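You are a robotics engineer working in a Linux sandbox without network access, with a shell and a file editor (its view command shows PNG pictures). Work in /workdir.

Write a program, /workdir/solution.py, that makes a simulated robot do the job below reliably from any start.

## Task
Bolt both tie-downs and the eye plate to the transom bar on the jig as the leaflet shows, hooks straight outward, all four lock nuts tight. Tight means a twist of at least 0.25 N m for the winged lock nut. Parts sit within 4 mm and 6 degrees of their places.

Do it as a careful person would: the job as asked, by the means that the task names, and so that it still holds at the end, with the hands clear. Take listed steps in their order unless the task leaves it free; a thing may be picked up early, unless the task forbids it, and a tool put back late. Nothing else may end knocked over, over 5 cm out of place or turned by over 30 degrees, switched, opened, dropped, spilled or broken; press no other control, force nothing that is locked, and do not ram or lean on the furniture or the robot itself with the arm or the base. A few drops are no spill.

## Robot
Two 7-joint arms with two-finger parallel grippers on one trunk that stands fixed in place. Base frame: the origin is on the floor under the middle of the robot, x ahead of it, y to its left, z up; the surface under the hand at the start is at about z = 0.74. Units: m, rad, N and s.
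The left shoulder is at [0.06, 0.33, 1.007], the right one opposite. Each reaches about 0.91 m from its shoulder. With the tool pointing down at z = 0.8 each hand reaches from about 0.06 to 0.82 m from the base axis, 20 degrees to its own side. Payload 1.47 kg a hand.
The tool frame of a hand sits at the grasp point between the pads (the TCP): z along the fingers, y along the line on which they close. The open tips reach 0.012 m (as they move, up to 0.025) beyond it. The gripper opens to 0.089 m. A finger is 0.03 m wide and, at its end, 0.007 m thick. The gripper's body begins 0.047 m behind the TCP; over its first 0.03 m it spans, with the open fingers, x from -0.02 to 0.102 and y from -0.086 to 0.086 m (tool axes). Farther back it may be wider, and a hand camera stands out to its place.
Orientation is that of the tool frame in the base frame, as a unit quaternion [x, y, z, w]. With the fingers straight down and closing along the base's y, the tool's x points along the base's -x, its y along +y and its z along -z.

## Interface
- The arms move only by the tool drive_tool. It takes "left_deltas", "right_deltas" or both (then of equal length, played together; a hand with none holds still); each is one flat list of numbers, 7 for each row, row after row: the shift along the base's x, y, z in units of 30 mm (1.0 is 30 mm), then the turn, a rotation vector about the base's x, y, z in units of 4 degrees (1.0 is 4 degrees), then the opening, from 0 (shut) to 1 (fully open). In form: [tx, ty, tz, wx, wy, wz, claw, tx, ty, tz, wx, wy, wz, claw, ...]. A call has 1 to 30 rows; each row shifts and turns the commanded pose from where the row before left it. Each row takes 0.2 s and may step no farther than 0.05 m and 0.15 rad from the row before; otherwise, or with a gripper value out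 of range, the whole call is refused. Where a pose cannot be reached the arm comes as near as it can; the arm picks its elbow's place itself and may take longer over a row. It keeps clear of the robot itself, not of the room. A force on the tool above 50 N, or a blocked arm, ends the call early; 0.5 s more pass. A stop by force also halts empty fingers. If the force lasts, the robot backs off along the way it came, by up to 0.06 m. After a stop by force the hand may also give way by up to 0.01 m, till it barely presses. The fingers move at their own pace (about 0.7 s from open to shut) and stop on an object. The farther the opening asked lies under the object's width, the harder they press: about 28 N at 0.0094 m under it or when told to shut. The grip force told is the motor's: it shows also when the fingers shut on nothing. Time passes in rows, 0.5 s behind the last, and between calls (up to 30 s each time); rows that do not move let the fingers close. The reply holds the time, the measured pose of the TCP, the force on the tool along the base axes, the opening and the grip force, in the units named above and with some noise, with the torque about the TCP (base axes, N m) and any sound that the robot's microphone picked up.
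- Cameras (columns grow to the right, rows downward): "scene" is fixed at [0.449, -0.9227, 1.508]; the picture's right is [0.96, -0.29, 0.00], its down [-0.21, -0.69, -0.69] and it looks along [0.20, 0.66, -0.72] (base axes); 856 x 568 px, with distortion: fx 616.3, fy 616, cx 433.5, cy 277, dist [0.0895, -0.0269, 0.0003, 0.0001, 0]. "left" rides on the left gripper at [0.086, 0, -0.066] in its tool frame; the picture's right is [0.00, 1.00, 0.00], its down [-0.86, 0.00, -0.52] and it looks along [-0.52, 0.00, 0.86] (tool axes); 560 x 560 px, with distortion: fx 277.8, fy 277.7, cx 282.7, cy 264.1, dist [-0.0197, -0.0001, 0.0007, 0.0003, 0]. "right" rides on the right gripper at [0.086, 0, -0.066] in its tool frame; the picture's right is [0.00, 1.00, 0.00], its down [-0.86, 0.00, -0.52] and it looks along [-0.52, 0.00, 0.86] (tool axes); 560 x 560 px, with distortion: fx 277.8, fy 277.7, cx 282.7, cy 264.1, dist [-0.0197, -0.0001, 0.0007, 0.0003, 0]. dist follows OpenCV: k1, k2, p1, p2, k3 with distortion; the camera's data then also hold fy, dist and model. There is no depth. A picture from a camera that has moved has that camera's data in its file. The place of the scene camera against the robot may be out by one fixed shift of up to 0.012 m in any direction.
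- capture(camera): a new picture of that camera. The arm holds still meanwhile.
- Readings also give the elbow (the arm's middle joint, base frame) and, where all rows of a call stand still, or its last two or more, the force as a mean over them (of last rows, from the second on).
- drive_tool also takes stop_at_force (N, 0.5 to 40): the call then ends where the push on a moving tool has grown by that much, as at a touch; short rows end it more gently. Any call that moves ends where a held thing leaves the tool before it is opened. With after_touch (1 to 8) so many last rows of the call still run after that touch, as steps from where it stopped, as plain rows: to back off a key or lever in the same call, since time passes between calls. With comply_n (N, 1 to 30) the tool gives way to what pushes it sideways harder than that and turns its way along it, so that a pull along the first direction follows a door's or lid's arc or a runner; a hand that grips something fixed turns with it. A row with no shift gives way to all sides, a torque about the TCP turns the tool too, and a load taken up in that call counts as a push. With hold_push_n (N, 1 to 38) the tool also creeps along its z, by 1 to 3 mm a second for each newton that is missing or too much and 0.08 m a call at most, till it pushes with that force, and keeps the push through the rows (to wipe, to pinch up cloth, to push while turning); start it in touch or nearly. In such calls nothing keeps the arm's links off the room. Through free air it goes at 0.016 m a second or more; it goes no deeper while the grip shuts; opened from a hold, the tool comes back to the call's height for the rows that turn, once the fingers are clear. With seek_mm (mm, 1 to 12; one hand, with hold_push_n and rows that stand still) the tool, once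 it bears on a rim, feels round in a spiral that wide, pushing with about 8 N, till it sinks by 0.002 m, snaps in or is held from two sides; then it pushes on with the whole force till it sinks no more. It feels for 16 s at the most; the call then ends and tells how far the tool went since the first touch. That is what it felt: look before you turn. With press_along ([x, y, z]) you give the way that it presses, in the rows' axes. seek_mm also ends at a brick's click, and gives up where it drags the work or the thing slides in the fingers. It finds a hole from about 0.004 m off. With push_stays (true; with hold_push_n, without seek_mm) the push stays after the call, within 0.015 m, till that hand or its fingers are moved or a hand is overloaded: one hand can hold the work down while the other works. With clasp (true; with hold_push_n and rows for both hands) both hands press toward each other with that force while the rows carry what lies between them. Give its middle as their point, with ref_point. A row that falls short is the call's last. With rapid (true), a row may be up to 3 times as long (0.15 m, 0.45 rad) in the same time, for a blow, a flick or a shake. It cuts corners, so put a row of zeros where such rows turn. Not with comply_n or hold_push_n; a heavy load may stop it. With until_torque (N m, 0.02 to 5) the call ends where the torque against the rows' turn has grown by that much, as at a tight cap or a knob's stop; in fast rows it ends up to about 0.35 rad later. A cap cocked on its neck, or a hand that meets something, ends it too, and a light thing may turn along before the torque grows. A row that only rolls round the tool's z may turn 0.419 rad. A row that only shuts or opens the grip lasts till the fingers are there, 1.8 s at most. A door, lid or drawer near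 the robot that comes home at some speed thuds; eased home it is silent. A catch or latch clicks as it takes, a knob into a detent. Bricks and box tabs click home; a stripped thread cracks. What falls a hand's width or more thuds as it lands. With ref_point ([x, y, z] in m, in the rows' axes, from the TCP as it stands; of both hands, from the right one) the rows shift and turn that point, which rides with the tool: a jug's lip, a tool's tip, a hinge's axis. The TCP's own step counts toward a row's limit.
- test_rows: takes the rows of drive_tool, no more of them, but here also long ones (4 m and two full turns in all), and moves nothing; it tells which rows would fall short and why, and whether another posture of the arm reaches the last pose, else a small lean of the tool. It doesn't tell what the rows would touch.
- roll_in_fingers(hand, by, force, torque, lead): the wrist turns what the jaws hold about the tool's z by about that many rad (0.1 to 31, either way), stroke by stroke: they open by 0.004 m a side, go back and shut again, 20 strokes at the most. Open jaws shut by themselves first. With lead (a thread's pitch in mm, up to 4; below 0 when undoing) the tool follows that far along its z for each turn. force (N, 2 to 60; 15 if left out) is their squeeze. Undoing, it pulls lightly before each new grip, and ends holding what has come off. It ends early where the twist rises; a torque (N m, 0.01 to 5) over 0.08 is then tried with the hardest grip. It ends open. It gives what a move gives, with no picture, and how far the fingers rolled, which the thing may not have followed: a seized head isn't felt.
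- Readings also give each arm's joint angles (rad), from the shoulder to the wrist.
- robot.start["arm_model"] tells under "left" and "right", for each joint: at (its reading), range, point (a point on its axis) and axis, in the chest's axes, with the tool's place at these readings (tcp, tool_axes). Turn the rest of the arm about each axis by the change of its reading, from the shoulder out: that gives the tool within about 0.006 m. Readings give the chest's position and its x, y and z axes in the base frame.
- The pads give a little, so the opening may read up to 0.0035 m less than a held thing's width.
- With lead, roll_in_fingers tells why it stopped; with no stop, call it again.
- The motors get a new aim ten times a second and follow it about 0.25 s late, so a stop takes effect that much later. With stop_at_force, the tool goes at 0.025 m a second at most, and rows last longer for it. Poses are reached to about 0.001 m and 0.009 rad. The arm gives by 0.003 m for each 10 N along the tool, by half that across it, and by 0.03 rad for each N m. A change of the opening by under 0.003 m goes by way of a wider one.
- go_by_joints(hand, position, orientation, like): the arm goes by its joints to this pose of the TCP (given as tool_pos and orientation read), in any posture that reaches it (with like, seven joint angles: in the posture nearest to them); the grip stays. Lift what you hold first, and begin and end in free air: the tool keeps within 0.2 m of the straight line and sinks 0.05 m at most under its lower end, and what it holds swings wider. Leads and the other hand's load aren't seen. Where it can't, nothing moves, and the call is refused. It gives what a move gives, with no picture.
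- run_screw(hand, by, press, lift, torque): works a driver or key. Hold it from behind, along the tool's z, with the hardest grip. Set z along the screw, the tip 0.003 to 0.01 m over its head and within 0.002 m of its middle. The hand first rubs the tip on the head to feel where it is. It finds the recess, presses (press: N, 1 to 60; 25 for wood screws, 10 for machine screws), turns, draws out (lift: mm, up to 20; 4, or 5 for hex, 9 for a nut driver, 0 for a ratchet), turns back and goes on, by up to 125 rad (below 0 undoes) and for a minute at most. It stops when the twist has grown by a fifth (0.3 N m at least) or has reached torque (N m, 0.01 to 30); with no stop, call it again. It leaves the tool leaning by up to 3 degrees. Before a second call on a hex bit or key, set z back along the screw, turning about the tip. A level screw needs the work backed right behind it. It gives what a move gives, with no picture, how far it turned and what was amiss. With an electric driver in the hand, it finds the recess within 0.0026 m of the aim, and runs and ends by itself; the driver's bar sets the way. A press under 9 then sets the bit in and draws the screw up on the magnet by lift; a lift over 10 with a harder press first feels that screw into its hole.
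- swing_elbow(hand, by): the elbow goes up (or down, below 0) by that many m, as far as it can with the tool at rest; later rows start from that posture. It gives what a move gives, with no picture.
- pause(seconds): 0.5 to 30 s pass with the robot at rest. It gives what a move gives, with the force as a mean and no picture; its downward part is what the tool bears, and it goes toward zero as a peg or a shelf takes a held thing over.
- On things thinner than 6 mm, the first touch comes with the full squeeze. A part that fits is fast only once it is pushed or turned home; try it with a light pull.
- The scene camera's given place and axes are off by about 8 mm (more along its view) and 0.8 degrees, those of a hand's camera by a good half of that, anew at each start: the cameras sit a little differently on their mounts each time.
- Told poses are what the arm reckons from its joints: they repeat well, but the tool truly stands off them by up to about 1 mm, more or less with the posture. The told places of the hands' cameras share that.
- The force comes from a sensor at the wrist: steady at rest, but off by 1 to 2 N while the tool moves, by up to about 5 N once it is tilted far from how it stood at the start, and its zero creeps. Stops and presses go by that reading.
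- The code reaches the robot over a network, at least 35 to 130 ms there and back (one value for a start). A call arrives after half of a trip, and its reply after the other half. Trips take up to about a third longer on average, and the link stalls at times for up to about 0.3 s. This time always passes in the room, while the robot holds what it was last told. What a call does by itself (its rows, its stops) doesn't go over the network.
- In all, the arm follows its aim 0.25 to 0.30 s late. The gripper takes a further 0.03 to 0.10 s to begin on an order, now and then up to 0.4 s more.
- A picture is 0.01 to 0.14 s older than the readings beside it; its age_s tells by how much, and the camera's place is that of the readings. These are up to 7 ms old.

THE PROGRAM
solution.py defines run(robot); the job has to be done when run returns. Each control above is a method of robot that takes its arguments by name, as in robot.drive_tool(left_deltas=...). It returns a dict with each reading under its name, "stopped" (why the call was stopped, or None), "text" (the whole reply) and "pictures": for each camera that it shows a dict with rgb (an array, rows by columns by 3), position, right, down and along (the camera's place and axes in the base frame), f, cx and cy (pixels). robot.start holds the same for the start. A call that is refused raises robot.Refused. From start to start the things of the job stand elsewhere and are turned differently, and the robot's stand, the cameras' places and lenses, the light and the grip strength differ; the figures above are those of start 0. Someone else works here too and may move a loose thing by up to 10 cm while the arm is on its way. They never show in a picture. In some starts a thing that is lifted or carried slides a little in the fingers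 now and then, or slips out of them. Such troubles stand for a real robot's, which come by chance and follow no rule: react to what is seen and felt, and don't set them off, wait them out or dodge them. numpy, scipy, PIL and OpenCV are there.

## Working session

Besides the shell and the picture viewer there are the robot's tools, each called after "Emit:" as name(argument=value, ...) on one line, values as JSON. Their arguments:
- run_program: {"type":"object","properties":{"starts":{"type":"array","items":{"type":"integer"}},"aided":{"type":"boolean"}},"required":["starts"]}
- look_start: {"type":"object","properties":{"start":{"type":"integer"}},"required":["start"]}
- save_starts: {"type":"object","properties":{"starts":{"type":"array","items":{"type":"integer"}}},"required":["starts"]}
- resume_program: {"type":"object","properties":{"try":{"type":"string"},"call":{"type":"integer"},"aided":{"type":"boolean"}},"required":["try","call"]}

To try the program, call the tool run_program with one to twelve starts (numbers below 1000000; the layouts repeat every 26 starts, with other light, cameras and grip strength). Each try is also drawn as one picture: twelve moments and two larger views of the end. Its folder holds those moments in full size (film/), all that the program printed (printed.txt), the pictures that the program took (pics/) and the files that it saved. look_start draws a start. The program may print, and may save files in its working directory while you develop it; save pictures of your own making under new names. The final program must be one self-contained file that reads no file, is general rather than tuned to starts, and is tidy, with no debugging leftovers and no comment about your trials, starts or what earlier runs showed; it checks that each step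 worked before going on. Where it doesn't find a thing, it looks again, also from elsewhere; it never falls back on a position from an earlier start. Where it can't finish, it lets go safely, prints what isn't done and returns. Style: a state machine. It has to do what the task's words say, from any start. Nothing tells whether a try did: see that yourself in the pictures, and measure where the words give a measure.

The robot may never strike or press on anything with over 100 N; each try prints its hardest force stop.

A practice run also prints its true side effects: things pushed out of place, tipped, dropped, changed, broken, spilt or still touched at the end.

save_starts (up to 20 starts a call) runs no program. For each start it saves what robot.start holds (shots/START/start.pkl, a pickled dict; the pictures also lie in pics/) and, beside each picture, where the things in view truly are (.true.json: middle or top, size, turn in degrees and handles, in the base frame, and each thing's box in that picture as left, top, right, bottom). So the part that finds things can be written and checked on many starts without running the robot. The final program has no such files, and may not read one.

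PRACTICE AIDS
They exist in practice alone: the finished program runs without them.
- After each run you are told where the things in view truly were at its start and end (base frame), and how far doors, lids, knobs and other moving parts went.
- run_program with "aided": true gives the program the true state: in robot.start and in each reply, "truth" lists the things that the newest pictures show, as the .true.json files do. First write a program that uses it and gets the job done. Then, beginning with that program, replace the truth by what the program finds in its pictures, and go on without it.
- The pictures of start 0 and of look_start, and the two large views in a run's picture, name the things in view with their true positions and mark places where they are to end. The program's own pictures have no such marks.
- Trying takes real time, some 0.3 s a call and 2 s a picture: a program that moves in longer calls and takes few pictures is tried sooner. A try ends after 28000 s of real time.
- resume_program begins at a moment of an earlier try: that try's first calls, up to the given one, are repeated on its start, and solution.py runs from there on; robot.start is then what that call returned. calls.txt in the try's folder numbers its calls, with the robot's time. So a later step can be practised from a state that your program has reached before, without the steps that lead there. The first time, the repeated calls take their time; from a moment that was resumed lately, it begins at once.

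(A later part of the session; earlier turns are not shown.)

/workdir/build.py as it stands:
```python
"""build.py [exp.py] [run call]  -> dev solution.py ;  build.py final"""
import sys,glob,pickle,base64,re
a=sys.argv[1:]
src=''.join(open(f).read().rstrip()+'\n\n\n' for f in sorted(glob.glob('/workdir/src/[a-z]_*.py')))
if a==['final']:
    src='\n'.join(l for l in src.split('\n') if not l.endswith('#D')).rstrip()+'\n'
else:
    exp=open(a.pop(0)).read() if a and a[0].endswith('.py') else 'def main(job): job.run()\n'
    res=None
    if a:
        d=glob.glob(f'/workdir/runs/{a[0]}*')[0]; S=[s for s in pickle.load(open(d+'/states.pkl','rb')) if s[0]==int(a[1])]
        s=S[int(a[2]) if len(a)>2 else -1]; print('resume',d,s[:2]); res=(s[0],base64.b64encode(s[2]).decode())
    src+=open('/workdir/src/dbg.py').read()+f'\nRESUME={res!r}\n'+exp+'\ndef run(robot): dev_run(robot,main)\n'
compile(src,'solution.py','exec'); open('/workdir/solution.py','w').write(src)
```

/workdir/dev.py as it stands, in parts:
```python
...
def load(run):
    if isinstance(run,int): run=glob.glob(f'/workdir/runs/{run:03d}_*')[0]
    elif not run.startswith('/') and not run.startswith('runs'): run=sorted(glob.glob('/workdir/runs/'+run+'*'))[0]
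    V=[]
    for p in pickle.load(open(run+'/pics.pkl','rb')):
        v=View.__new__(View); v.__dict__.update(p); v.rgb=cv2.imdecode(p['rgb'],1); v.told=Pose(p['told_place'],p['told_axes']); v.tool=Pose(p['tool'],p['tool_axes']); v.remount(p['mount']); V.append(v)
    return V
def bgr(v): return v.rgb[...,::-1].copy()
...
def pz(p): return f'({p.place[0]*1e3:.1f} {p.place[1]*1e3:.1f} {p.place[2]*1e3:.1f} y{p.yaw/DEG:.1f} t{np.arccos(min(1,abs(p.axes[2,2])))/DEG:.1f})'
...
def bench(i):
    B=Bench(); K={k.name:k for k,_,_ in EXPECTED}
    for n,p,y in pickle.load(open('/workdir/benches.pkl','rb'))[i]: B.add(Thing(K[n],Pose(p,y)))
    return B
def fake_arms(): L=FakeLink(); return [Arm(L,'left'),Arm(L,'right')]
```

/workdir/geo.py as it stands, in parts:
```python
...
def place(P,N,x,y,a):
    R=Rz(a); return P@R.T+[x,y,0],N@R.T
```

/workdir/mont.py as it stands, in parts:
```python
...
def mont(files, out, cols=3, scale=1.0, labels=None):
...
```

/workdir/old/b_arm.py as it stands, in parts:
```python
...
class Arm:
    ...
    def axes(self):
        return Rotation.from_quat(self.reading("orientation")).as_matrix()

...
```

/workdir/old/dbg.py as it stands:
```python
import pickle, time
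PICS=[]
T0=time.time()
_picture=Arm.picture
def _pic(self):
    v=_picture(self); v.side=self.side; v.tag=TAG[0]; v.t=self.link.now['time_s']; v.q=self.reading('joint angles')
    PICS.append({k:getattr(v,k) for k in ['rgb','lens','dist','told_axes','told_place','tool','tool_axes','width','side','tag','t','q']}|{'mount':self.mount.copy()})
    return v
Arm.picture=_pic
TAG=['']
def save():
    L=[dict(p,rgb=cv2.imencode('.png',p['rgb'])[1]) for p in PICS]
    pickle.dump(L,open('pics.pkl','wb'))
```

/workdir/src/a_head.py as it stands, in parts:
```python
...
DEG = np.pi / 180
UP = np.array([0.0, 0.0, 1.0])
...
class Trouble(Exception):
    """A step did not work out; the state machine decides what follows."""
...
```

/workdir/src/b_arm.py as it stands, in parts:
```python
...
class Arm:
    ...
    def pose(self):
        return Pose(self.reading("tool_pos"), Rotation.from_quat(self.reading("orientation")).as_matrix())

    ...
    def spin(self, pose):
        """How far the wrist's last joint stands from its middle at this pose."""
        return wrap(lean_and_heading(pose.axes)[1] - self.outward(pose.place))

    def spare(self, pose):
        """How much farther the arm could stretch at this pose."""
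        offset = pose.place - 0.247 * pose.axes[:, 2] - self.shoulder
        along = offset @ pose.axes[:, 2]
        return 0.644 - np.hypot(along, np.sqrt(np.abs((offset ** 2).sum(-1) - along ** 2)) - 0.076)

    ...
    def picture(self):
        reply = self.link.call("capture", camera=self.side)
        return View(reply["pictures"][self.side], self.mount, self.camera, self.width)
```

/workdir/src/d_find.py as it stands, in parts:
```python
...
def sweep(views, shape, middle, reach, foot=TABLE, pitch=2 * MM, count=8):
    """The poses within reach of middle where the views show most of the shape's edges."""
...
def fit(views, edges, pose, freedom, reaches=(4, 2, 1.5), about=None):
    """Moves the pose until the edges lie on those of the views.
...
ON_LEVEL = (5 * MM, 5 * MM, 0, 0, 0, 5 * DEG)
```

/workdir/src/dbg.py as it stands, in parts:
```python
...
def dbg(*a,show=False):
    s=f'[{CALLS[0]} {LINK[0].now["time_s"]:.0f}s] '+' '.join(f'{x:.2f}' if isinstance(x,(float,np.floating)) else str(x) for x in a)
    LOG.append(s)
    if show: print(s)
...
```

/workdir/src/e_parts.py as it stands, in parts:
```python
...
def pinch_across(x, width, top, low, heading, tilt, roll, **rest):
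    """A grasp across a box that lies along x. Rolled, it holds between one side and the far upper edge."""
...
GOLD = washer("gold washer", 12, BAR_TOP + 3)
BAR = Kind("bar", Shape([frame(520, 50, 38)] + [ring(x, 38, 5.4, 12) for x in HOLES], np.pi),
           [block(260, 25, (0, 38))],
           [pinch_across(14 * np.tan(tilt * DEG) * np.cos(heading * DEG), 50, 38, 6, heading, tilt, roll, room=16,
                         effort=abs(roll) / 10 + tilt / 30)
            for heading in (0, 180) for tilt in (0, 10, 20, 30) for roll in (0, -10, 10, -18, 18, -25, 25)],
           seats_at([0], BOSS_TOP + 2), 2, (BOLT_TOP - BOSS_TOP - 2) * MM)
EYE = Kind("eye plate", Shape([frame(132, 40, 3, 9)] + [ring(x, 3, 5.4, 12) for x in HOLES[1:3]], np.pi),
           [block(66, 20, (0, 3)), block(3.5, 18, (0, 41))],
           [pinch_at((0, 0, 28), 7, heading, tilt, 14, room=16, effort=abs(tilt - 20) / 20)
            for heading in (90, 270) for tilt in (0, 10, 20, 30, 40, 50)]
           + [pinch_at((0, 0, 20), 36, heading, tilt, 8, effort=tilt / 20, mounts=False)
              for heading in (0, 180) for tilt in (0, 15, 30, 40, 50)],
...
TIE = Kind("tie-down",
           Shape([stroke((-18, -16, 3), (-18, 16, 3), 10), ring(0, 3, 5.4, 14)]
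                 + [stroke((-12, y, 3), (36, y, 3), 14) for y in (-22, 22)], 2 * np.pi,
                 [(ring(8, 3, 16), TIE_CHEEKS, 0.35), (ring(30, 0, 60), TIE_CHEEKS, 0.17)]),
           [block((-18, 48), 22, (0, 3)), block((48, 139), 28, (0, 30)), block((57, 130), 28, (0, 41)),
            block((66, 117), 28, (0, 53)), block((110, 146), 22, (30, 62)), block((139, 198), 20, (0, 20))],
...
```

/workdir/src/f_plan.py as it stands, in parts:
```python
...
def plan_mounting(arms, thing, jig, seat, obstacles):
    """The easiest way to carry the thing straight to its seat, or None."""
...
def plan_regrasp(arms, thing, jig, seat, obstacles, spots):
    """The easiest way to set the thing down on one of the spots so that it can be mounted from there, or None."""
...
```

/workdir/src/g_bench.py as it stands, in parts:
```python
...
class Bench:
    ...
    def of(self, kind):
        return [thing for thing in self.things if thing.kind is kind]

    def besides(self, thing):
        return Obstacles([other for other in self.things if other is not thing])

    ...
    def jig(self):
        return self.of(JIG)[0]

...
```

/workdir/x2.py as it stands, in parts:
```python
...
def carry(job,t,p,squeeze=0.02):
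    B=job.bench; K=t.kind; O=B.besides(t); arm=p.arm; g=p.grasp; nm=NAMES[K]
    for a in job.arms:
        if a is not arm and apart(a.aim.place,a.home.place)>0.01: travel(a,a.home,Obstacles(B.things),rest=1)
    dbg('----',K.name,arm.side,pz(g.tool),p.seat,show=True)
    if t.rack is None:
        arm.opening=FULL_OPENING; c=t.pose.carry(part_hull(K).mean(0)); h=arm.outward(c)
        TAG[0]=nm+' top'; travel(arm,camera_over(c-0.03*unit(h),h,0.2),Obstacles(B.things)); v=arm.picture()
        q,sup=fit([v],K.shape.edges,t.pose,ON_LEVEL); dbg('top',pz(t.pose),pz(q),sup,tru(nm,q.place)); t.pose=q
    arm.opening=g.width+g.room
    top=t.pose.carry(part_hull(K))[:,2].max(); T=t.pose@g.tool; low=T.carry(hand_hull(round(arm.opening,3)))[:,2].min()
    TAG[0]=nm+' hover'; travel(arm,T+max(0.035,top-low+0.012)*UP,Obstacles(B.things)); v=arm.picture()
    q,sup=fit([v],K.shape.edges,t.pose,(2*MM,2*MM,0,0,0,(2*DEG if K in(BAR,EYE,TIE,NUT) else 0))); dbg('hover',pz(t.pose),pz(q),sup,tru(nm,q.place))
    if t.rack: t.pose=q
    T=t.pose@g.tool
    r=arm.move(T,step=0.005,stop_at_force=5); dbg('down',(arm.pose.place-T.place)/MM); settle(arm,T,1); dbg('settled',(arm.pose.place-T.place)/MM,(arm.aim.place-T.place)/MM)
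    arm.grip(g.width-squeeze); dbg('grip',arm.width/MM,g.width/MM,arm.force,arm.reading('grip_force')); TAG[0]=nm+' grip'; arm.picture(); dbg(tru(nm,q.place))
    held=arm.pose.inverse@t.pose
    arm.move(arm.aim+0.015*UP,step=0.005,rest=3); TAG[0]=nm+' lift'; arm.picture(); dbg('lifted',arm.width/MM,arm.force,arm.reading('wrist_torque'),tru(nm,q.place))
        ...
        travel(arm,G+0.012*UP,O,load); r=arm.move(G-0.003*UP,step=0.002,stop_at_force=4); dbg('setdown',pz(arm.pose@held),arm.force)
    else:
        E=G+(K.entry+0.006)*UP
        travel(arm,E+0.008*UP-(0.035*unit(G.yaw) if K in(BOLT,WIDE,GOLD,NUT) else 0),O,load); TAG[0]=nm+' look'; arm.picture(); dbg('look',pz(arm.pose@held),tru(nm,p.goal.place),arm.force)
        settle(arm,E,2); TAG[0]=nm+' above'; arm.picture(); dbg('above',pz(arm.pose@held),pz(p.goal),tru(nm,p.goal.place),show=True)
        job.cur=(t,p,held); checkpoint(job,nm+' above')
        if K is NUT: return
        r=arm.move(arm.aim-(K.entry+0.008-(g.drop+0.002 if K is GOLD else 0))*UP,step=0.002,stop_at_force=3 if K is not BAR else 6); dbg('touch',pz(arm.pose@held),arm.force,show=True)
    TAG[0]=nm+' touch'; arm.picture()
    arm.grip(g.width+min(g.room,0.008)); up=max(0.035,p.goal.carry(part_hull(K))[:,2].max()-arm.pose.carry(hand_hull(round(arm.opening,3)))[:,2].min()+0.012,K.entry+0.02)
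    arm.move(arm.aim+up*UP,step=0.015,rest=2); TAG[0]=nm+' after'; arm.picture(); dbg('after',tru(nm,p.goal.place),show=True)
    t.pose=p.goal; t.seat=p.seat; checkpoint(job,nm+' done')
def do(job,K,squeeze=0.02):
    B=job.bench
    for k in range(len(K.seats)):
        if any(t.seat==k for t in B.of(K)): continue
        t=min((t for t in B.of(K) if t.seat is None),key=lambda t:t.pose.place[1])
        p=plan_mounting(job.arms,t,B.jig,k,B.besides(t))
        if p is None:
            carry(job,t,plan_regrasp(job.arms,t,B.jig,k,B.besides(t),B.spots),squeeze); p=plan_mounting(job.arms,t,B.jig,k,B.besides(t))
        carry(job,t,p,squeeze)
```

```bash
cd /workdir && ls runs | tail -20 && ls runs/013* runs/013*/film && cat runs/013*/printed.txt && tail -5 runs/013*/calls.txt && cat t2.py mont.py && cat shots/0/pics/000_scene.true.json | head -c 3000
```

```text
008_start5
008_start6
008_start7
008_start8
008_start9
009_start14
009_start15
009_start16
009_start17
009_start18
009_start19
009_start20
009_start21
009_start22
009_start23
009_start25
010_start0
011_start0
012_start0
013_start0
runs/013_start0:
calls.txt
film
film.png
log.txt
pics
pics.pkl
printed.txt
solution.py
states.pkl

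runs/013_start0/film:
00_53s.png
01_73s.png
02_85s.png
03_104s.png
04_116s.png
05_137s.png
06_153s.png
07_182s.png
08_203s.png
09_239s.png
10_272s.png
11_318s.png
[199 298s] (808.4 -94.2 797.2 y0.2 t45.0) 0.08
[201 303s] (806.3 -94.2 740.0 y90.2 t0.0) (806.6 -94.8 740.0 y90.1 t0.0) 0.84
[204 309s] touch [ 0.27 -0.02 -5.06] [-1.4 -0.8  2.9]
[206 310s] press [ 0.27 -0.02 -5.06] [-2.1 -1.2  4.1]
[207 312s] drag [-12.73  -7.92  -4.76] [2.2 1.5 4.7] [([0.795, -0.101, 0.759], -90.0, 0, [0.74, 0.778])]
[208 313s] drag [-26.63 -17.52  -4.46] [2.3 2.2 4.3] [([0.782, -0.111, 0.759], -90.0, 0, [0.74, 0.778])]
[209 315s] drag [-40.53 -27.72  -4.56] [2.5 2.3 4.3] [([0.768, -0.121, 0.759], -90.0, 0, [0.74, 0.778])]
[210 316s] drag [-54.43 -37.42  -4.46] [2.7 2.3 4.6] [([0.754, -0.131, 0.759], -90.0, 0, [0.74, 0.778])]
[213 318s] (752.3 -133.0 740.0 y89.9 t0.0) 0.86 [([0.751, -0.133, 0.759], -90.0, 0, [0.74, 0.778])]
real 307 sim 318.3 calls 213 pics 4
209 314.8 s drive_tool
210 316.4 s drive_tool
211 316.4 s capture
212 318.3 s drive_tool
213 318.3 s capture
from dev import *
import multiprocessing as mp
def job(i):
    B=bench(i); A=fake_arms(); s=f'{i:2d}'; t0=time.time(); B.spots
    for K in LEAFLET_ORDER:
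        if K not in (BOLT,WIDE): s+=' | '+K.name[:3]
        for k,t in enumerate(sorted(B.of(K),key=lambda t:t.pose.place[1])):
            if K in (BOLT,WIDE):
                t.pose=B.jig.pose@K.seats[k]; continue
            p=plan_mounting(A,t,B.jig,k,B.besides(t)); d=lambda p:f'{p.arm.side[0]}{np.arccos(-p.grasp.tool.axes[2,2])/DEG:.0f}'
            if (p is None or p.cost>7) and K is not BAR:
                q=plan_regrasp(A,t,B.jig,k,B.besides(t),B.spots)
                if q and (p is None or q.cost+2<p.cost):
                    t.pose=q.goal; s+=' '+d(q)+f':{q.cost:.0f}>'; p=plan_mounting(A,t,B.jig,k,B.besides(t))
            s+=' --' if p is None else f' {d(p)}:{p.cost:.0f}'
            t.pose=B.jig.pose@K.seats[k]
    return s.replace('> ','>')+f' {time.time()-t0:.0f}s'
with mp.Pool(2) as p: print('\n'.join(p.map(job,range(26))))
import sys, cv2, numpy as np
def mont(files, out, cols=3, scale=1.0, labels=None):
    ims=[cv2.imread(f) if isinstance(f,str) else f for f in files]
    ims=[cv2.resize(i,None,fx=scale,fy=scale,interpolation=cv2.INTER_AREA if scale<1 else cv2.INTER_CUBIC) for i in ims]
    h=max(i.shape[0] for i in ims); w=max(i.shape[1] for i in ims)
    rows=(len(ims)+cols-1)//cols
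    M=np.zeros((rows*h,cols*w,3),np.uint8)
    for k,i in enumerate(ims):
        if labels: cv2.putText(i,str(labels[k]),(5,20),0,0.6,(0,255,255),2)
        M[k//cols*h:k//cols*h+i.shape[0],k%cols*w:k%cols*w+i.shape[1]]=i
    cv2.imwrite(out,M)
if __name__=='__main__':
    out=sys.argv[1]; cols=int(sys.argv[2]); sc=float(sys.argv[3]); f=sys.argv[4:]
    mont(f,out,cols,sc,[x.split('/')[-1][:-4] for x in f])
{"time_s": 0.0, "things": [{"name": "short hex bolt", "centre": [0.574, 0.068, 0.777], "size": [0.014, 0.016, 0.063], "yaw": -88.0, "tilt": 0, "foot_top_z": [0.746, 0.809], "box": [340, 155, 347, 185]}, {"name": "wide backing washer", "centre": [0.567, 0.323, 0.76], "size": [0.03, 0.032, 0.002], "yaw": -96.0, "tilt": 0, "foot_top_z": [0.759, 0.761], "box": [312, 105, 324, 113]}, {"name": "small gold washer", "centre": [0.56, -0.134, 0.76], "size": [0.023, 0.024, 0.002], "yaw": -86.0, "tilt": 0, "foot_top_z": [0.759, 0.761], "box": [353, 242, 367, 253]}, {"name": "short hex bolt", "centre": [0.575, 0.026, 0.777], "size": [0.014, 0.016, 0.063], "yaw": -88.0, "tilt": 0, "foot_top_z": [0.746, 0.809], "box": [345, 168, 352, 198]}, {"name": "wide backing washer", "centre": [0.562, 0.273, 0.76], "size": [0.03, 0.032, 0.002], "yaw": -96.0, "tilt": 0, "foot_top_z": [0.759, 0.761]}, {"name": "small gold washer", "centre": [0.563, -0.177, 0.76], "size": [0.023, 0.024, 0.002], "yaw": -86.0, "tilt": 0, "foot_top_z": [0.759, 0.761], "box": [360, 258, 374, 269]}, {"name": "short hex bolt", "centre": [0.576, -0.016, 0.777], "size": [0.014, 0.016, 0.063], "yaw": -88.0, "tilt": 0, "foot_top_z": [0.746, 0.809], "box": [350, 181, 357, 211]}, {"name": "wide backing washer", "centre": [0.557, 0.224, 0.76], "size": [0.03, 0.032, 0.002], "yaw": -96.0, "tilt": 0, "foot_top_z": [0.759, 0.761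], "box": [315, 131, 330, 140]}, {"name": "small gold washer", "centre": [0.567, -0.22, 0.76], "size": [0.023, 0.024, 0.002], "yaw": -86.0, "tilt": 0, "foot_top_z": [0.759, 0.761], "box": [367, 275, 383, 287]}, {"name": "short hex bolt", "centre": [0.577, -0.058, 0.777], "size": [0.014, 0.016, 0.063], "yaw": -88.0, "tilt": 0, "foot_top_z": [0.746, 0.809], "box": [356, 195, 366, 225]}, {"name": "wide backing washer", "centre": [0.552, 0.174, 0.76], "size": [0.03, 0.032, 0.002], "yaw": -96.0, "tilt": 0, "foot_top_z": [0.759, 0.761], "box": [316, 144, 333, 154]}, {"name": "small gold washer", "centre": [0.57, -0.263, 0.76], "size": [0.023, 0.024, 0.002], "yaw": -86.0, "tilt": 0, "foot_top_z": [0.759, 0.761], "box": [375, 294, 391, 305]}, {"name": "transom bar", "centre": [0.806, -0.095, 0.759], "size": [0.52, 0.05, 0.038], "yaw": -90.0, "tilt": 0, "foot_top_z": [0.74, 0.778], "box": [433, 123, 560, 321]}, {"name": "gold eye plate", "centre": [0.831, -0.463, 0.761], "size": [0.132, 0.04, 0.041], "yaw": 62.0, "tilt": 0, "foot_top_z": [0.74, 0.781], "box": [572, 331, 603, 408]}, {"name": "retractable tie-down", "centre": [0.701, 0.31, 0.771], "size": [0.216, 0.056, 0.062], "yaw": 71.0, "tilt": 0, "foot_top_z": [0.74, 0.802]}, {"name": "retractable tie-down", "centre": [0.81, -0.614, 0.771], "size": [0.216, 0.056, 0.062], "yaw": -18.0, "tilt": 0, "foot_top_z": [0.74, 0.802], "box": [540, 423, 713, 487]}]}
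```

View /workdir/start0/pics/000_scene.png

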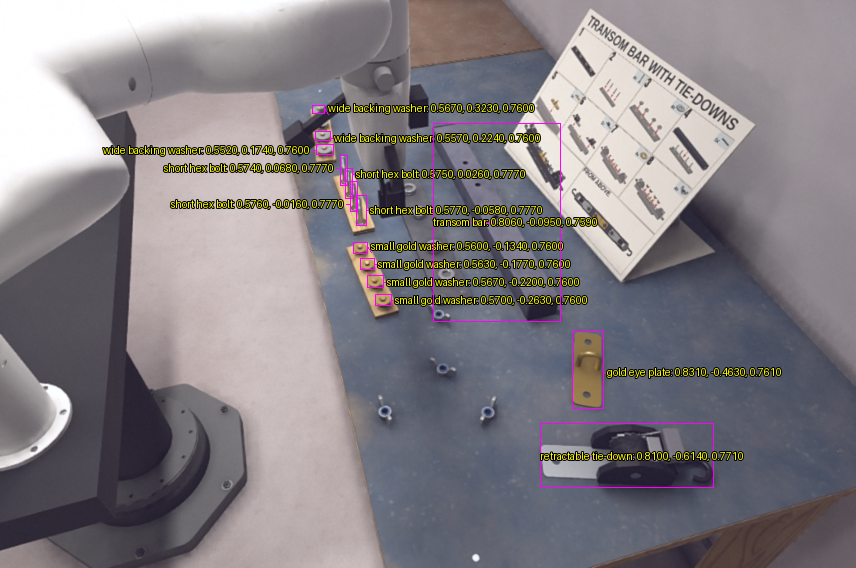

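```bash
cd /workdir && python3 - <<'E'
s=open('x2.py').read()
open('x4.py','w').write(s+'''
def main(job):
    do(job,BAR); do(job,EYE); do(job,TIE); do(job,GOLD,0.005)
''')
E
python3 build.py x4.py 013 213
```

```text
resume /workdir/runs/013_start0 (213, 'dragged')
```

Emit:
resume_program(try="013_start0", call=213, aided=true)

```text
start 0: the program ran to its end; ended at 575 s after 188 calls; force stops 0; side effects: none; picture: runs/014_start0/film.png
truly, at the start (base frame, m): short hex bolt middle [0.574, 0.068, 0.777], turned -88.0 degrees; wide backing washer middle [0.567, 0.323, 0.76], turned -96.0 degrees; small gold washer middle [0.56, -0.134, 0.76], turned -86.0 degrees; short hex bolt middle [0.575, 0.026, 0.777], turned -88.0 degrees; wide backing washer middle [0.562, 0.273, 0.76], turned -96.0 degrees; small gold washer middle [0.563, -0.177, 0.76], turned -86.0 degrees; short hex bolt middle [0.576, -0.016, 0.777], turned -88.0 degrees; wide backing washer middle [0.557, 0.224, 0.76], turned -96.0 degrees; small gold washer middle [0.567, -0.22, 0.76], turned -86.0 degrees; short hex bolt middle [0.577, -0.058, 0.777], turned -88.0 degrees; wide backing washer middle [0.552, 0.174, 0.76], turned -96.0 degrees; small gold washer middle [0.57, -0.263, 0.76], turned -86.0 degrees; transom bar middle [0.806, -0.095, 0.759], turned -90.0 degrees; gold eye plate middle [0.831, -0.463, 0.761], turned 62.0 degrees; retractable tie-down middle [0.701, 0.31, 0.771], turned 71.0 degrees; retractable tie-down middle [0.81, -0.614, 0.771], turned -18.0 degrees
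truly, at the end (base frame, m): short hex bolt middle [0.723, -0.03, 0.76], turned -97.0 degrees; wide backing washer middle [0.725, -0.02, 0.755], turned -166.0 degrees; small gold washer middle [0.682, 0.006, 0.763], turned -64.0 degrees; short hex bolt middle [0.676, -0.064, 0.786], turned -91.0 degrees; wide backing washer middle [0.683, -0.067, 0.763], turned -141.0 degrees; small gold washer middle [0.71, -0.076, 0.749], turned -51.0 degrees; short hex bolt middle [0.685, -0.163, 0.785], turned -89.0 degrees; wide backing washer middle [0.685, -0.163, 0.761], turned -162.0 degrees; small gold washer middle [0.685, -0.164, 0.763], turned -77.0 degrees; short hex bolt middle [0.694, -0.234, 0.786], turned -90.0 degrees; wide backing washer middle [0.687, -0.235, 0.764], turned -157.0 degrees; small gold washer middle [0.685, -0.238, 0.777], turned -88.0 degrees; transom bar middle [0.772, -0.117, 0.759], turned -86.0 degrees; gold eye plate middle [0.611, -0.109, 0.757], turned 90.0 degrees; retractable tie-down middle [0.703, 0.086, 0.782], turned 95.0 degrees; retractable tie-down middle [0.754, -0.577, 0.771], turned -41.0 degrees
0, 180, [0.74, 0.778])]
[235 345s] ---- eye plate right (0.0 5.4 37.3 y-90.0 t30.0) 0
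[251 367s] above (685.1 -114.9 823.0 y89.9 t0.3) (685.2 -114.9 798.8 y89.9 t0.0) [([0.685, -0.115, 0.843], 90.0, 0, [0.823, 0.864])]
[252 369s] touch (685.1 -115.1 817.2 y90.0 t0.2) [ 0.1 -0.6 -0.2]
[256 372s] after [([0.611, -0.109, 0.758], 84.0, 108, [0.728, 0.789])]
[256 372s] ---- tie-down right (88.0 0.0 36.2 y0.0 t30.0) None
[274 403s] after [([0.76, -0.58, 0.771], -41.0, 0, [0.74, 0.802])]
[274 403s] ---- tie-down right (93.0 0.0 31.6 y180.0 t0.0) 0
[292 435s] above (685.1 -235.0 821.8 y-90.4 t0.3) (685.0 -234.9 798.8 y-90.1 t0.0) [([0.754, -0.577, 0.771], -41.0, 0, [0.74, 0.802])]
[293 438s] touch (684.9 -234.4 795.6 y-90.4 t0.3) [0.5 0.  0. ]
[297 441s] after [([0.754, -0.577, 0.771], -41.0, 0, [0.74, 0.802])]
[298 445s] ---- tie-down left (93.0 0.0 31.6 y180.0 t0.0) 1
[315 470s] above (685.3 5.8 822.1 y89.8 t0.4) (685.3 5.1 798.8 y89.9 t0.0) [([0.686, 0.095, 0.854], 90.0, 0, [0.822, 0.885])]
[316 472s] touch (685.7 5.5 817.2 y90.0 t0.1) [-0.3  0.9 -0.9]
[320 474s] after [([0.703, 0.086, 0.782], 95.0, 8, [0.736, 0.829])]
[321 478s] ---- gold washer right (-0.6 3.3 22.0 y-80.0 t20.0) 0
[336 496s] above (685.1 -235.6 822.3 y90.0 t0.3) (685.0 -234.9 801.8 y89.9 t0.0) [([0.684, -0.235, 0.824], -90.0, 1, [0.822, 0.825])]
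[337 499s] touch (685.0 -235.5 810.0 y90.0 t0.3) [-0.1  0.1 -0.1]
[341 501s] after [([0.685, -0.238, 0.777], -88.0, 71, [0.762, 0.792])]
[341 501s] ---- gold washer right (-0.6 3.3 22.0 y-80.0 t20.0) 1
[355 518s] above (685.1 -163.1 822.6 y100.1 t0.2) (685.1 -162.9 801.8 y99.9 t0.0) [([0.684, -0.164, 0.824], -80.0, 1, [0.822, 0.825])]
[356 520s] touch (686.0 -162.9 810.1 y99.9 t0.3) [ 0.2  0.  -0.3]
[360 523s] after [([0.685, -0.164, 0.763], -77.0, 0, [0.762, 0.764])]
[361 526s] ---- gold washer left (2.9 1.7 22.0 y-150.0 t20.0) 2
[376 547s] above (685.3 -66.8 823.3 y119.9 t0.5) (685.2 -66.9 801.8 y119.9 t0.0) [([0.686, -0.068, 0.825], -60.0, 1, [0.823, 0.826])]
[377 549s] touch (684.5 -66.8 810.3 y119.9 t0.5) [-0.4  0.8  1.5]
[381 552s] after [([0.71, -0.076, 0.749], -51.0, 0, [0.748, 0.75])]
[381 552s] ---- gold washer left (2.6 2.2 22.0 y-140.0 t20.0) 3
[396 570s] above (685.2 4.8 822.6 y109.7 t0.2) (685.3 5.1 801.8 y109.9 t0.0) [([0.686, 0.004, 0.824], -70.0, 2, [0.822, 0.825])]
[397 572s] touch (685.3 5.4 810.7 y109.7 t0.2) [-0.4  1.5  1.2]
[401 575s] after [([0.682, 0.006, 0.763], -64.0, 16, [0.758, 0.769])]
real 380 sim 575.0 calls 401 pics 66
```

```bash
cd /workdir && cat runs/014*/log.txt | head -70 | cut -c1-220
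```

```text
[213 318s] ---- bar right (0.0 2.0 34.0 y0.0 t10.0) 0
[215 321s] top (752.3 -133.0 740.0 y89.9 t0.0) (752.0 -132.8 740.0 y89.9 t0.0) 1.00 [([0.751, -0.133, 0.759], -90.0, 0, [0.74, 0.778])]
[217 326s] hover (752.0 -132.8 740.0 y89.9 t0.0) (751.8 -132.9 740.0 y89.9 t0.0) 0.70 [([0.751, -0.133, 0.759], -90.0, 0, [0.74, 0.778])]
[218 328s] down [0.74 1.32 0.48]
[220 330s] settled [-0.66  0.22 -0.12] [-0.84 -1.12 -0.68]
[221 332s] grip 53.50 54.50 [1.1 0.4 2.3] 27.7
[222 332s] [([0.752, -0.133, 0.759], -90.0, 0, [0.74, 0.778])]
[224 334s] lifted 50.20 [ 0.2 -0.6 -6. ] [0.08 0.04 0.01] [([0.753, -0.134, 0.767], -90.0, 9, [0.744, 0.79])]
[226 336s] look (685.0 -114.0 830.6 y89.8 t0.3) [([0.686, -0.113, 0.845], -90.0, 8, [0.823, 0.868])] [ 0.2 -0.4 -6. ]
[230 340s] above (685.4 -115.3 823.4 y89.8 t0.3) (685.2 -114.9 760.8 y89.9 t0.0) [([0.686, -0.115, 0.838], -90.0, 8, [0.816, 0.861])]
[231 342s]   stopped: stopped in row 4 (right hand): the force on the tool changed by as much as was asked; the commanded pose now lies on the row's line, as far along as the tool got
[231 342s] touch (685.4 -114.9 821.9 y89.8 t0.4) [ 0.2 -0.5 -4. ]
[235 345s] after [([0.772, -0.117, 0.759], -86.0, 180, [0.74, 0.778])]
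[235 345s] ---- eye plate right (0.0 5.4 37.3 y-90.0 t30.0) 0
[237 350s] top (831.5 -462.8 740.0 y62.1 t0.0) (831.7 -462.7 740.0 y62.2 t0.0) 0.98 [([0.831, -0.463, 0.761], 62.0, 0, [0.74, 0.781])]
[239 352s] hover (831.7 -462.7 740.0 y62.2 t0.0) (832.2 -462.8 740.0 y62.2 t0.0) 0.98 [([0.831, -0.463, 0.761], 62.0, 0, [0.74, 0.781])]
[240 355s] down [-0.68  0.76 -0.19]
[242 357s] settled [ 0.02 -0.54 -0.29] [ 0.78 -0.66  0.19]
[243 358s] grip 7.90 7.00 [-0.1 -0.1  0. ] 28.1
[244 358s] [([0.831, -0.463, 0.761], 62.0, 0, [0.74, 0.781])]
[246 360s] lifted 7.90 [-0.3  0.  -1.6] [ 0.   -0.04  0.01] [([0.831, -0.463, 0.776], 62.0, 0, [0.755, 0.797])]
[248 365s] look (683.2 -113.6 831.8 y89.9 t0.4) [([0.683, -0.114, 0.852], 90.0, 0, [0.831, 0.873])] [-0.1  0.1 -1.6]
[251 367s] above (685.1 -114.9 823.0 y89.9 t0.3) (685.2 -114.9 798.8 y89.9 t0.0) [([0.685, -0.115, 0.843], 90.0, 0, [0.823, 0.864])]
[252 369s]   stopped: stopped in row 6 (right hand): the force on the tool changed by as much as was asked; the commanded pose now lies on the row's line, as far along as the tool got
[252 369s] touch (685.1 -115.1 817.2 y90.0 t0.2) [ 0.1 -0.6 -0.2]
[256 372s] after [([0.611, -0.109, 0.758], 84.0, 108, [0.728, 0.789])]
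[256 372s] ---- tie-down right (88.0 0.0 36.2 y0.0 t30.0) None
[258 376s] top (724.8 -585.1 740.0 y-18.5 t0.0) (725.5 -584.6 740.0 y-17.0 t0.0) 0.08 [([0.765, -0.57, 0.771], -12.0, 0, [0.74, 0.802])]
[260 378s] hover (725.5 -584.6 740.0 y-17.0 t0.0) (725.4 -584.7 740.0 y-15.6 t0.0) 0.12 [([0.765, -0.57, 0.771], -12.0, 0, [0.74, 0.802])]
[261 380s]   stopped: stopped in row 5 (right hand): the force on the tool changed by as much as was asked; the commanded pose now lies on the row's line, as far along as the tool got
[261 380s] down [ 0.88  0.72 49.38]
[263 383s] settled [ 0.58 -0.98  4.98] [-0.88  1.28 -2.  ]
[264 389s] grip 41.30 56.00 [-0.2  1.5 11.5] 2.5
[265 389s] [([0.739, -0.578, 0.771], -44.0, 0, [0.74, 0.802])]
[267 391s] lifted 40.30 [-1.5  0.9  3.5] [0.04 0.05 0.01] [([0.739, -0.578, 0.771], -44.0, 0, [0.74, 0.802])]
[268 397s] resync [ 0.73  0.28 -1.89] [-0.53 -0.7  -0.3 ]
[270 400s]   stopped: stopped in row 5 (right hand): the force on the tool changed by as much as was asked; the commanded pose now lies on the row's line, as far along as the tool got
[270 400s] setdown (647.4 -650.4 750.0 y56.3 t0.8) [-1.8 -0.5  3.1]
[274 403s] after [([0.76, -0.58, 0.771], -41.0, 0, [0.74, 0.802])]
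[274 403s] ---- tie-down right (93.0 0.0 31.6 y180.0 t0.0) 0
[276 408s] top (644.5 -648.8 740.0 y56.5 t0.0) (644.5 -648.8 740.0 y56.5 t0.0) 0.00 [([0.76, -0.58, 0.771], -41.0, 0, [0.74, 0.802])]
[278 413s] hover (644.5 -648.8 740.0 y56.5 t0.0) (644.5 -648.8 740.0 y56.5 t0.0) 0.00 [([0.76, -0.58, 0.771], -41.0, 0, [0.74, 0.802])]
[279 415s]   stopped: stopped in row 8 (right hand): the force on the tool changed by as much as was asked; the commanded pose now lies on the row's line, as far along as the tool got
[279 415s] down [ 1.91  0.13 36.69]
[281 418s] settled [ 0.51 -0.27  1.29] [-0.11  0.27 -2.  ]
[282 420s] grip 39.90 56.00 [ 0.4 -1.3 10. ] 2.5
[283 420s] [([0.752, -0.575, 0.771], -41.0, 0, [0.74, 0.802])]
[285 422s] lifted 37.60 [-1.7  0.6  3.4] [ 0.   -0.04  0.01] [([0.754, -0.576, 0.771], -41.0, 0, [0.74, 0.802])]
[288 431s] look (684.2 -233.5 831.5 y-90.4 t0.3) [([0.754, -0.577, 0.771], -41.0, 0, [0.74, 0.802])] [ 0.3 -0.2 -0.3]
[292 435s] above (685.1 -235.0 821.8 y-90.4 t0.3) (685.0 -234.9 798.8 y-90.1 t0.0) [([0.754, -0.577, 0.771], -41.0, 0, [0.74, 0.802])]
[293 438s] touch (684.9 -234.4 795.6 y-90.4 t0.3) [0.5 0.  0. ]
[297 441s] after [([0.754, -0.577, 0.771], -41.0, 0, [0.74, 0.802])]
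[298 445s] ---- tie-down left (93.0 0.0 31.6 y180.0 t0.0) 1
[300 448s] top (671.4 224.6 740.0 y71.2 t0.0) (671.3 225.3 740.0 y71.2 t0.0) 1.00 [([0.701, 0.31, 0.771], 71.0, 0, [0.74, 0.802])]
[302 453s] hover (671.3 225.3 740.0 y71.2 t0.0) (671.2 225.2 740.0 y71.1 t0.0) 0.94 [([0.701, 0.31, 0.771], 71.0, 0, [0.74, 0.802])]
[303 457s] down [ 0.2  -0.05 -1.11]
[305 459s] settled [ 0.   -0.15 -0.01] [-0.2  -0.05  0.91]
[306 460s] grip 56.10 56.00 [-0.4  0.3  1.6] 28.1
[307 460s] [([0.7, 0.31, 0.771], 71.0, 0, [0.74, 0.802])]
[309 462s] lifted 56.10 [-0.6  1.  -2.4] [-0.16 -0.06  0.01] [([0.7, 0.31, 0.786], 71.0, 0, [0.755, 0.817])]
[311 466s] look (685.0 5.7 829.3 y89.8 t0.4) [([0.686, 0.095, 0.861], 90.0, 0, [0.829, 0.893])] [-0.8  1.2 -2.3]
[315 470s] above (685.3 5.8 822.1 y89.8 t0.4) (685.3 5.1 798.8 y89.9 t0.0) [([0.686, 0.095, 0.854], 90.0, 0, [0.822, 0.885])]
[316 472s]   stopped: stopped in row 6 (left hand): the force on the tool changed by as much as was asked; the commanded pose now lies on the row's line, as far along as the tool got
[316 472s] touch (685.7 5.5 817.2 y90.0 t0.1) [-0.3  0.9 -0.9]
[320 474s] after [([0.703, 0.086, 0.782], 95.0, 8, [0.736, 0.829])]
[321 478s] ---- gold washer right (-0.6 3.3 22.0 y-80.0 t20.0) 0
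[323 482s] hover (570.5 -262.5 759.0 y94.2 t0.0) (570.1 -262.7 759.0 y94.2 t0.0) 0.83 [([0.569, -0.263, 0.76], -86.0, 0, [0.759, 0.761])]
[324 484s] down [-1.03  0.9  -0.92]
[326 486s] settled [-0.43  0.5   0.08] [ 1.03 -0.8   0.72]
[327 488s] grip 24.10 24.00 [ 0.1 -0.1 -0.1] 10.9
```

View /workdir/runs/014_start0/film.png

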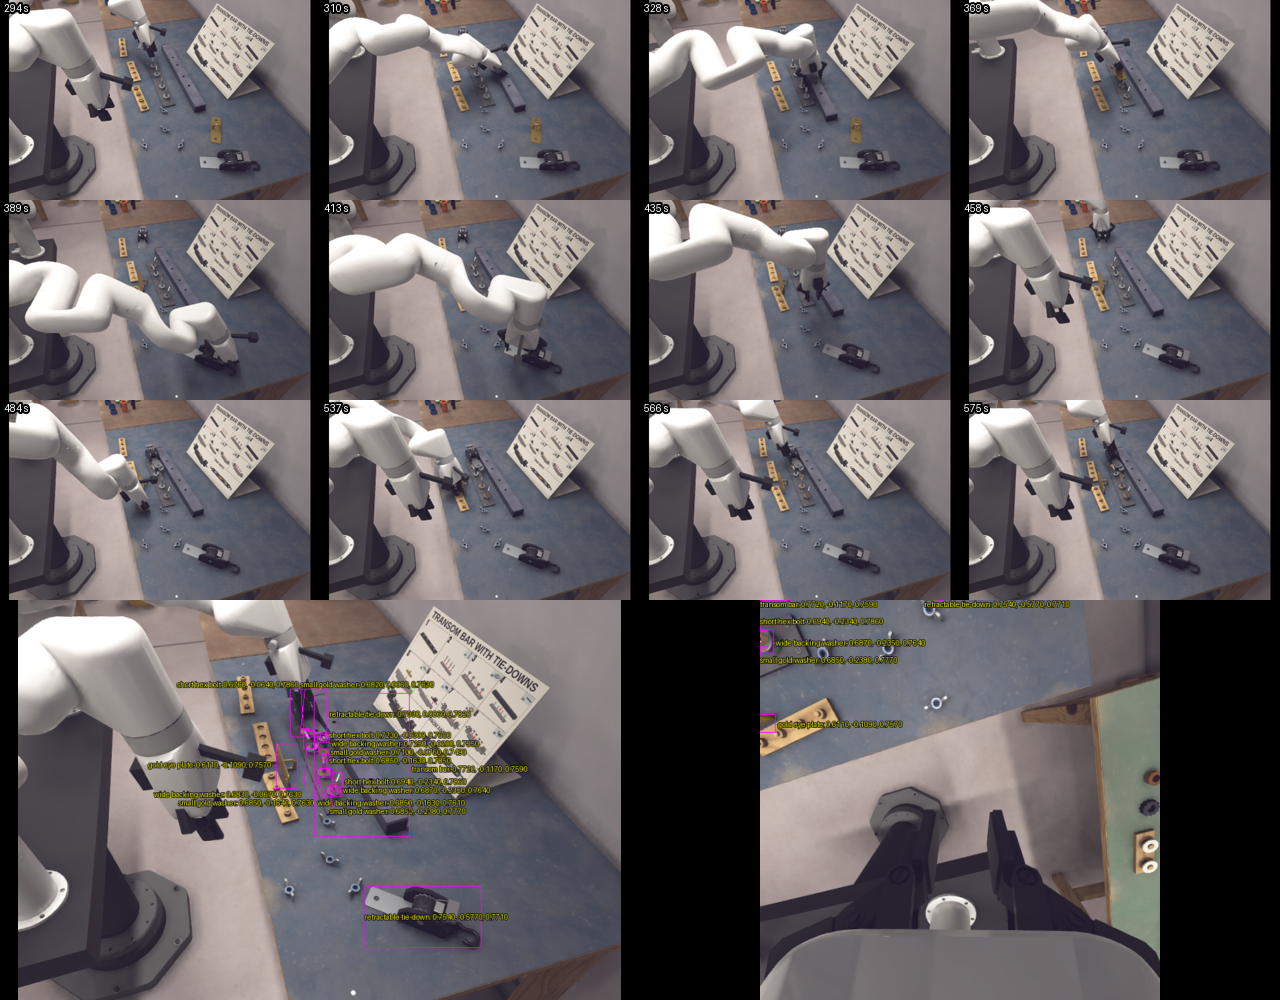

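```bash
cd /workdir && python3 - <<'E'
s=open('x2.py').read()
s=s.replace("q,sup=fit([v],K.shape.edges,t.pose,ON_LEVEL); dbg('top'","q,sup=fit([v],K.shape.edges,t.pose,ON_LEVEL)\n        if sup<0.5: q,sup=fit([v],K.shape.edges,sweep([v],K.shape,t.pose.place,0.11)[0][0],ON_LEVEL); t.pose=q; return 'moved'\n        dbg('top'")
s=s.replace("""        p=plan_mounting(job.arms,t,B.jig,k,B.besides(t))
        if p is None:
            carry(job,t,plan_regrasp(job.arms,t,B.jig,k,B.besides(t),B.spots),squeeze); p=plan_mounting(job.arms,t,B.jig,k,B.besides(t))
        carry(job,t,p,squeeze)
""","""        while t.seat is None:
            carry(job,t,plan_mounting(job.arms,t,B.jig,k,B.besides(t)) or plan_regrasp(job.arms,t,B.jig,k,B.besides(t),B.spots),squeeze)
""")
s=s.replace("    TAG[0]=nm+' touch'; arm.picture()\n","    TAG[0]=nm+' touch'; arm.picture()\n    if p.seat is not None and (arm.pose@held).place[2]>p.goal.place[2]+0.012: raise Trouble('high')\n")
open('x2.py','w').write(s)
open('x4.py','w').write(s+'''
def main(job):
    BAR.grasps=[g for g in BAR.grasps if abs(g.tool.axes[2,1])<0.01]
    do(job,BAR); do(job,EYE); do(job,TIE); do(job,GOLD,0.005)
''')
E
python3 build.py x4.py 013 213
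```

```text
resume /workdir/runs/013_start0 (213, 'dragged')
```

Emit:
resume_program(try="013_start0", call=213, aided=true)

```text
start 0: the program ran to its end; ended at 318 s after 0 calls; force stops 0; side effects: none; picture: runs/015_start0/film.png
truly, at the start (base frame, m): short hex bolt middle [0.574, 0.068, 0.777], turned -88.0 degrees; wide backing washer middle [0.567, 0.323, 0.76], turned -96.0 degrees; small gold washer middle [0.56, -0.134, 0.76], turned -86.0 degrees; short hex bolt middle [0.575, 0.026, 0.777], turned -88.0 degrees; wide backing washer middle [0.562, 0.273, 0.76], turned -96.0 degrees; small gold washer middle [0.563, -0.177, 0.76], turned -86.0 degrees; short hex bolt middle [0.576, -0.016, 0.777], turned -88.0 degrees; wide backing washer middle [0.557, 0.224, 0.76], turned -96.0 degrees; small gold washer middle [0.567, -0.22, 0.76], turned -86.0 degrees; short hex bolt middle [0.577, -0.058, 0.777], turned -88.0 degrees; wide backing washer middle [0.552, 0.174, 0.76], turned -96.0 degrees; small gold washer middle [0.57, -0.263, 0.76], turned -86.0 degrees; transom bar middle [0.806, -0.095, 0.759], turned -90.0 degrees; gold eye plate middle [0.831, -0.463, 0.761], turned 62.0 degrees; retractable tie-down middle [0.701, 0.31, 0.771], turned 71.0 degrees; retractable tie-down middle [0.81, -0.614, 0.771], turned -18.0 degrees
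truly, at the end (base frame, m): wide backing washer middle [0.686, 0.005, 0.761], turned -120.0 degrees; small gold washer middle [0.56, -0.134, 0.76], turned -86.0 degrees; short hex bolt middle [0.685, -0.068, 0.785], turned -90.0 degrees; wide backing washer middle [0.686, -0.068, 0.761], turned -140.0 degrees; small gold washer middle [0.563, -0.177, 0.76], turned -86.0 degrees; short hex bolt middle [0.685, -0.163, 0.785], turned -90.0 degrees; wide backing washer middle [0.686, -0.163, 0.761], turned -161.0 degrees; small gold washer middle [0.567, -0.22, 0.76], turned -86.0 degrees; short hex bolt middle [0.685, -0.235, 0.785], turned -90.0 degrees; wide backing washer middle [0.686, -0.235, 0.761], turned -160.0 degrees; small gold washer middle [0.57, -0.263, 0.76], turned -86.0 degrees; transom bar middle [0.751, -0.133, 0.759], turned -90.0 degrees; gold eye plate middle [0.831, -0.463, 0.761], turned 62.0 degrees; retractable tie-down middle [0.701, 0.31, 0.771], turned 71.0 degrees; retractable tie-down middle [0.81, -0.614, 0.771], turned -18.0 degrees; winged lock nut middle [0.624, -0.41, 0.751], turned 133.0 degrees
Traceback (most recent call last):
  File "solution.py", line 991, in dev_run
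    try: main(job)
         ~~~~^^^^^
  File "solution.py", line 1045, in main
    do(job,BAR); do(job,EYE); do(job,TIE); do(job,GOLD,0.005)
    ~~^^^^^^^^^
  File "solution.py", line 1041, in do
    carry(job,t,plan_mounting(job.arms,t,B.jig,k,B.besides(t)) or plan_regrasp(job.arms,t,B.jig,k,B.besides(t),B.spots),squeeze)
    ~~~~~^^^^^^^^^^^^^^^^^^^^^^^^^^^^^^^^^^^^^^^^^^^^^^^^^^^^^^^^^^^^^^^^^^^^^^^^^^^^^^^^^^^^^^^^^^^^^^^^^^^^^^^^^^^^^^^^^^^^^^^
  File "solution.py", line 1000, in carry
    B=job.bench; K=t.kind; O=B.besides(t); arm=p.arm; g=p.grasp; nm=NAMES[K]
                                               ^^^^^
AttributeError: 'NoneType' object has no attribute 'arm'

real 0 sim 318.3 calls 213 pics 0
```

```bash
cd /workdir && cat > t.py <<'E'
from dev import *
A=fake_arms()
for i in range(26):
    B=bench(i); j=B.jig.pose; b=B.of(BAR)[0].pose
    out=[]
    for P,rise in ((j@BAR.seats[0],0.062),(b,0.015)):
        best=[]
        for a in A:
          for off in (0,25):
            o=[]
            for h in (0,180):
                for tilt in (0,10,20,30,40):
                    g=pinch_across(14*np.tan(tilt*DEG)*np.cos(h*DEG)-off*np.cos(h*DEG),50,38,6,h,tilt,0)
                    T=P@g.tool
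                    o.append((min(a.spare(T),a.spare(T+rise*UP))*1e3,tilt,a.spin(T)/DEG))
            best.append('%s%d %3.0f t%d s%4.0f'%((a.side[0],off)+max(o)))
        out.append(' | '.join(best))
    print(i,pz(j)[:14],pz(b)[:14],b.yaw/DEG//1,'\n   ',out[0],'\n   ',out[1]) if i%2==0 or i in(13,) else 0
E
python3 t.py
```

```text
0 (685.3 -115.0  (806.1 -94.6 7 90.0 
    l0  29 t40 s -55 | l25  40 t40 s -56 | r0  91 t40 s  71 | r25  93 t40 s  73 
    l0 -75 t40 s -60 | l25 -66 t40 s -62 | r0 -32 t40 s  73 | r25 -30 t40 s  75
2 (684.3 -64.0 7 (841.8 2.9 740 98.0 
    l0  51 t40 s -58 | l25  59 t40 s -60 | r0  86 t40 s  67 | r25  89 t40 s  69 
    l0 -61 t40 s -59 | l25 -52 t40 s -61 | r0 -105 t40 s  76 | r25 -104 t40 s  77
4 (684.8 35.8 74 (793.4 107.2 7 86.0 
    l0  80 t40 s -65 | l25  85 t40 s -67 | r0  60 t40 s  60 | r25  68 t40 s  62 
    l0 -28 t40 s -77 | l25 -27 t30 s -79 | r0 -59 t40 s  56 | r25 -49 t40 s  57
6 (685.1 -64.7 7 (818.8 93.5 74 82.0 
    l0  49 t40 s -58 | l25  58 t40 s -60 | r0  85 t40 s  67 | r25  89 t40 s  69 
    l0 -64 t30 s -80 | l25 -64 t20 s -82 | r0 -69 t40 s  53 | r25 -58 t40 s  55
8 (684.5 -114.7  (811.7 -57.7 7 88.0 
    l0  30 t40 s -55 | l25  40 t40 s -56 | r0  92 t40 s  71 | r25  94 t40 s  73 
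    l0 -72 t40 s -64 | l25 -65 t40 s -66 | r0 -39 t40 s  69 | r25 -35 t40 s  71
10 (686.0 -114.4  (787.0 -191.6  87.0 
    l0  29 t40 s -55 | l25  40 t40 s -56 | r0  90 t40 s  71 | r25  92 t40 s  73 
    l0 -102 t40 s -57 | l25 -92 t40 s -58 | r0  -3 t30 s  77 | r25  -2 t30 s  79
12 (683.5 34.1 74 (855.1 78.6 74 88.0 
    l0  80 t40 s -65 | l25  86 t40 s -67 | r0  62 t40 s  60 | r25  70 t40 s  62 
    l0 -85 t40 s -74 | l25 -83 t40 s -76 | r0 -113 t40 s  62 | r25 -105 t40 s  63
13 (734.7 -64.9 7 (839.1 -35.8 7 102.0 
    l0   3 t40 s -60 | l25  11 t40 s -61 | r0  36 t40 s  69 | r25  40 t40 s  71 
    l0 -58 t40 s -52 | l25 -46 t40 s -53 | r0 -105 t30 s  82 | r25 -105 t20 s  84
14 (684.8 -15.7 7 (826.6 -94.8 7 82.0 
    l0  66 t40 s -61 | l25  73 t40 s -63 | r0  75 t40 s  63 | r25  81 t40 s  65 
    l0 -115 t40 s -69 | l25 -110 t40 s -71 | r0 -31 t40 s  65 | r25 -25 t40 s  67
16 (686.5 34.3 74 (788.8 15.4 74 104.0 
    l0  78 t40 s -65 | l25  83 t40 s -67 | r0  59 t40 s  60 | r25  67 t40 s  62 
    l0   7 t40 s -53 | l25  18 t40 s -54 | r0 -72 t30 s  79 | r25 -72 t30 s  81
18 (684.3 -64.4 7 (815.1 -64.2 7 90.0 
    l0  51 t40 s -58 | l25  60 t40 s -59 | r0  85 t40 s  67 | r25  89 t40 s  69 
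    l0 -73 t40 s -62 | l25 -66 t40 s -64 | r0 -45 t40 s  71 | r25 -41 t40 s  73
20 (684.6 35.1 74 (801.8 107.8 7 109.0 
    l0  80 t40 s -65 | l25  85 t40 s -67 | r0  60 t40 s  60 | r25  68 t40 s  62 
    l0  23 t40 s -54 | l25  34 t40 s -55 | r0 -127 t30 s  80 | r25 -127 t30 s  81
22 (684.6 -65.3 7 (795.1 -175.3  85.0 
    l0  50 t40 s -58 | l25  58 t40 s -60 | r0  86 t40 s  67 | r25  89 t40 s  69 
    l0 -107 t40 s -60 | l25 -98 t40 s -61 | r0  -5 t40 s  74 | r25  -4 t40 s  76
24 (734.7 -165.5  (911.7 -185.3  86.0 
    l0 -37 t40 s -54 | l25 -26 t40 s -55 | r0  44 t40 s  77 | r25  44 t40 s  79 
    l0 -214 t40 s -62 | l25 -206 t40 s -63 | r0 -125 t40 s  77 | r25 -124 t30 s  79
```

```bash
cd /workdir && cat > t.py <<'E'
from dev import *
V=load('014')
S=[v for v in V if v.tag in('bar hover','bar look','eye look','eye above')]+[v for v in V if v.tag in('tie-down look','tie-down above')][2:]
mont([bgr(v) for v in S],'view/a.png',3,1.0,[v.tag for v in S])
E
python3 t.py
```

```text
(no output)
```

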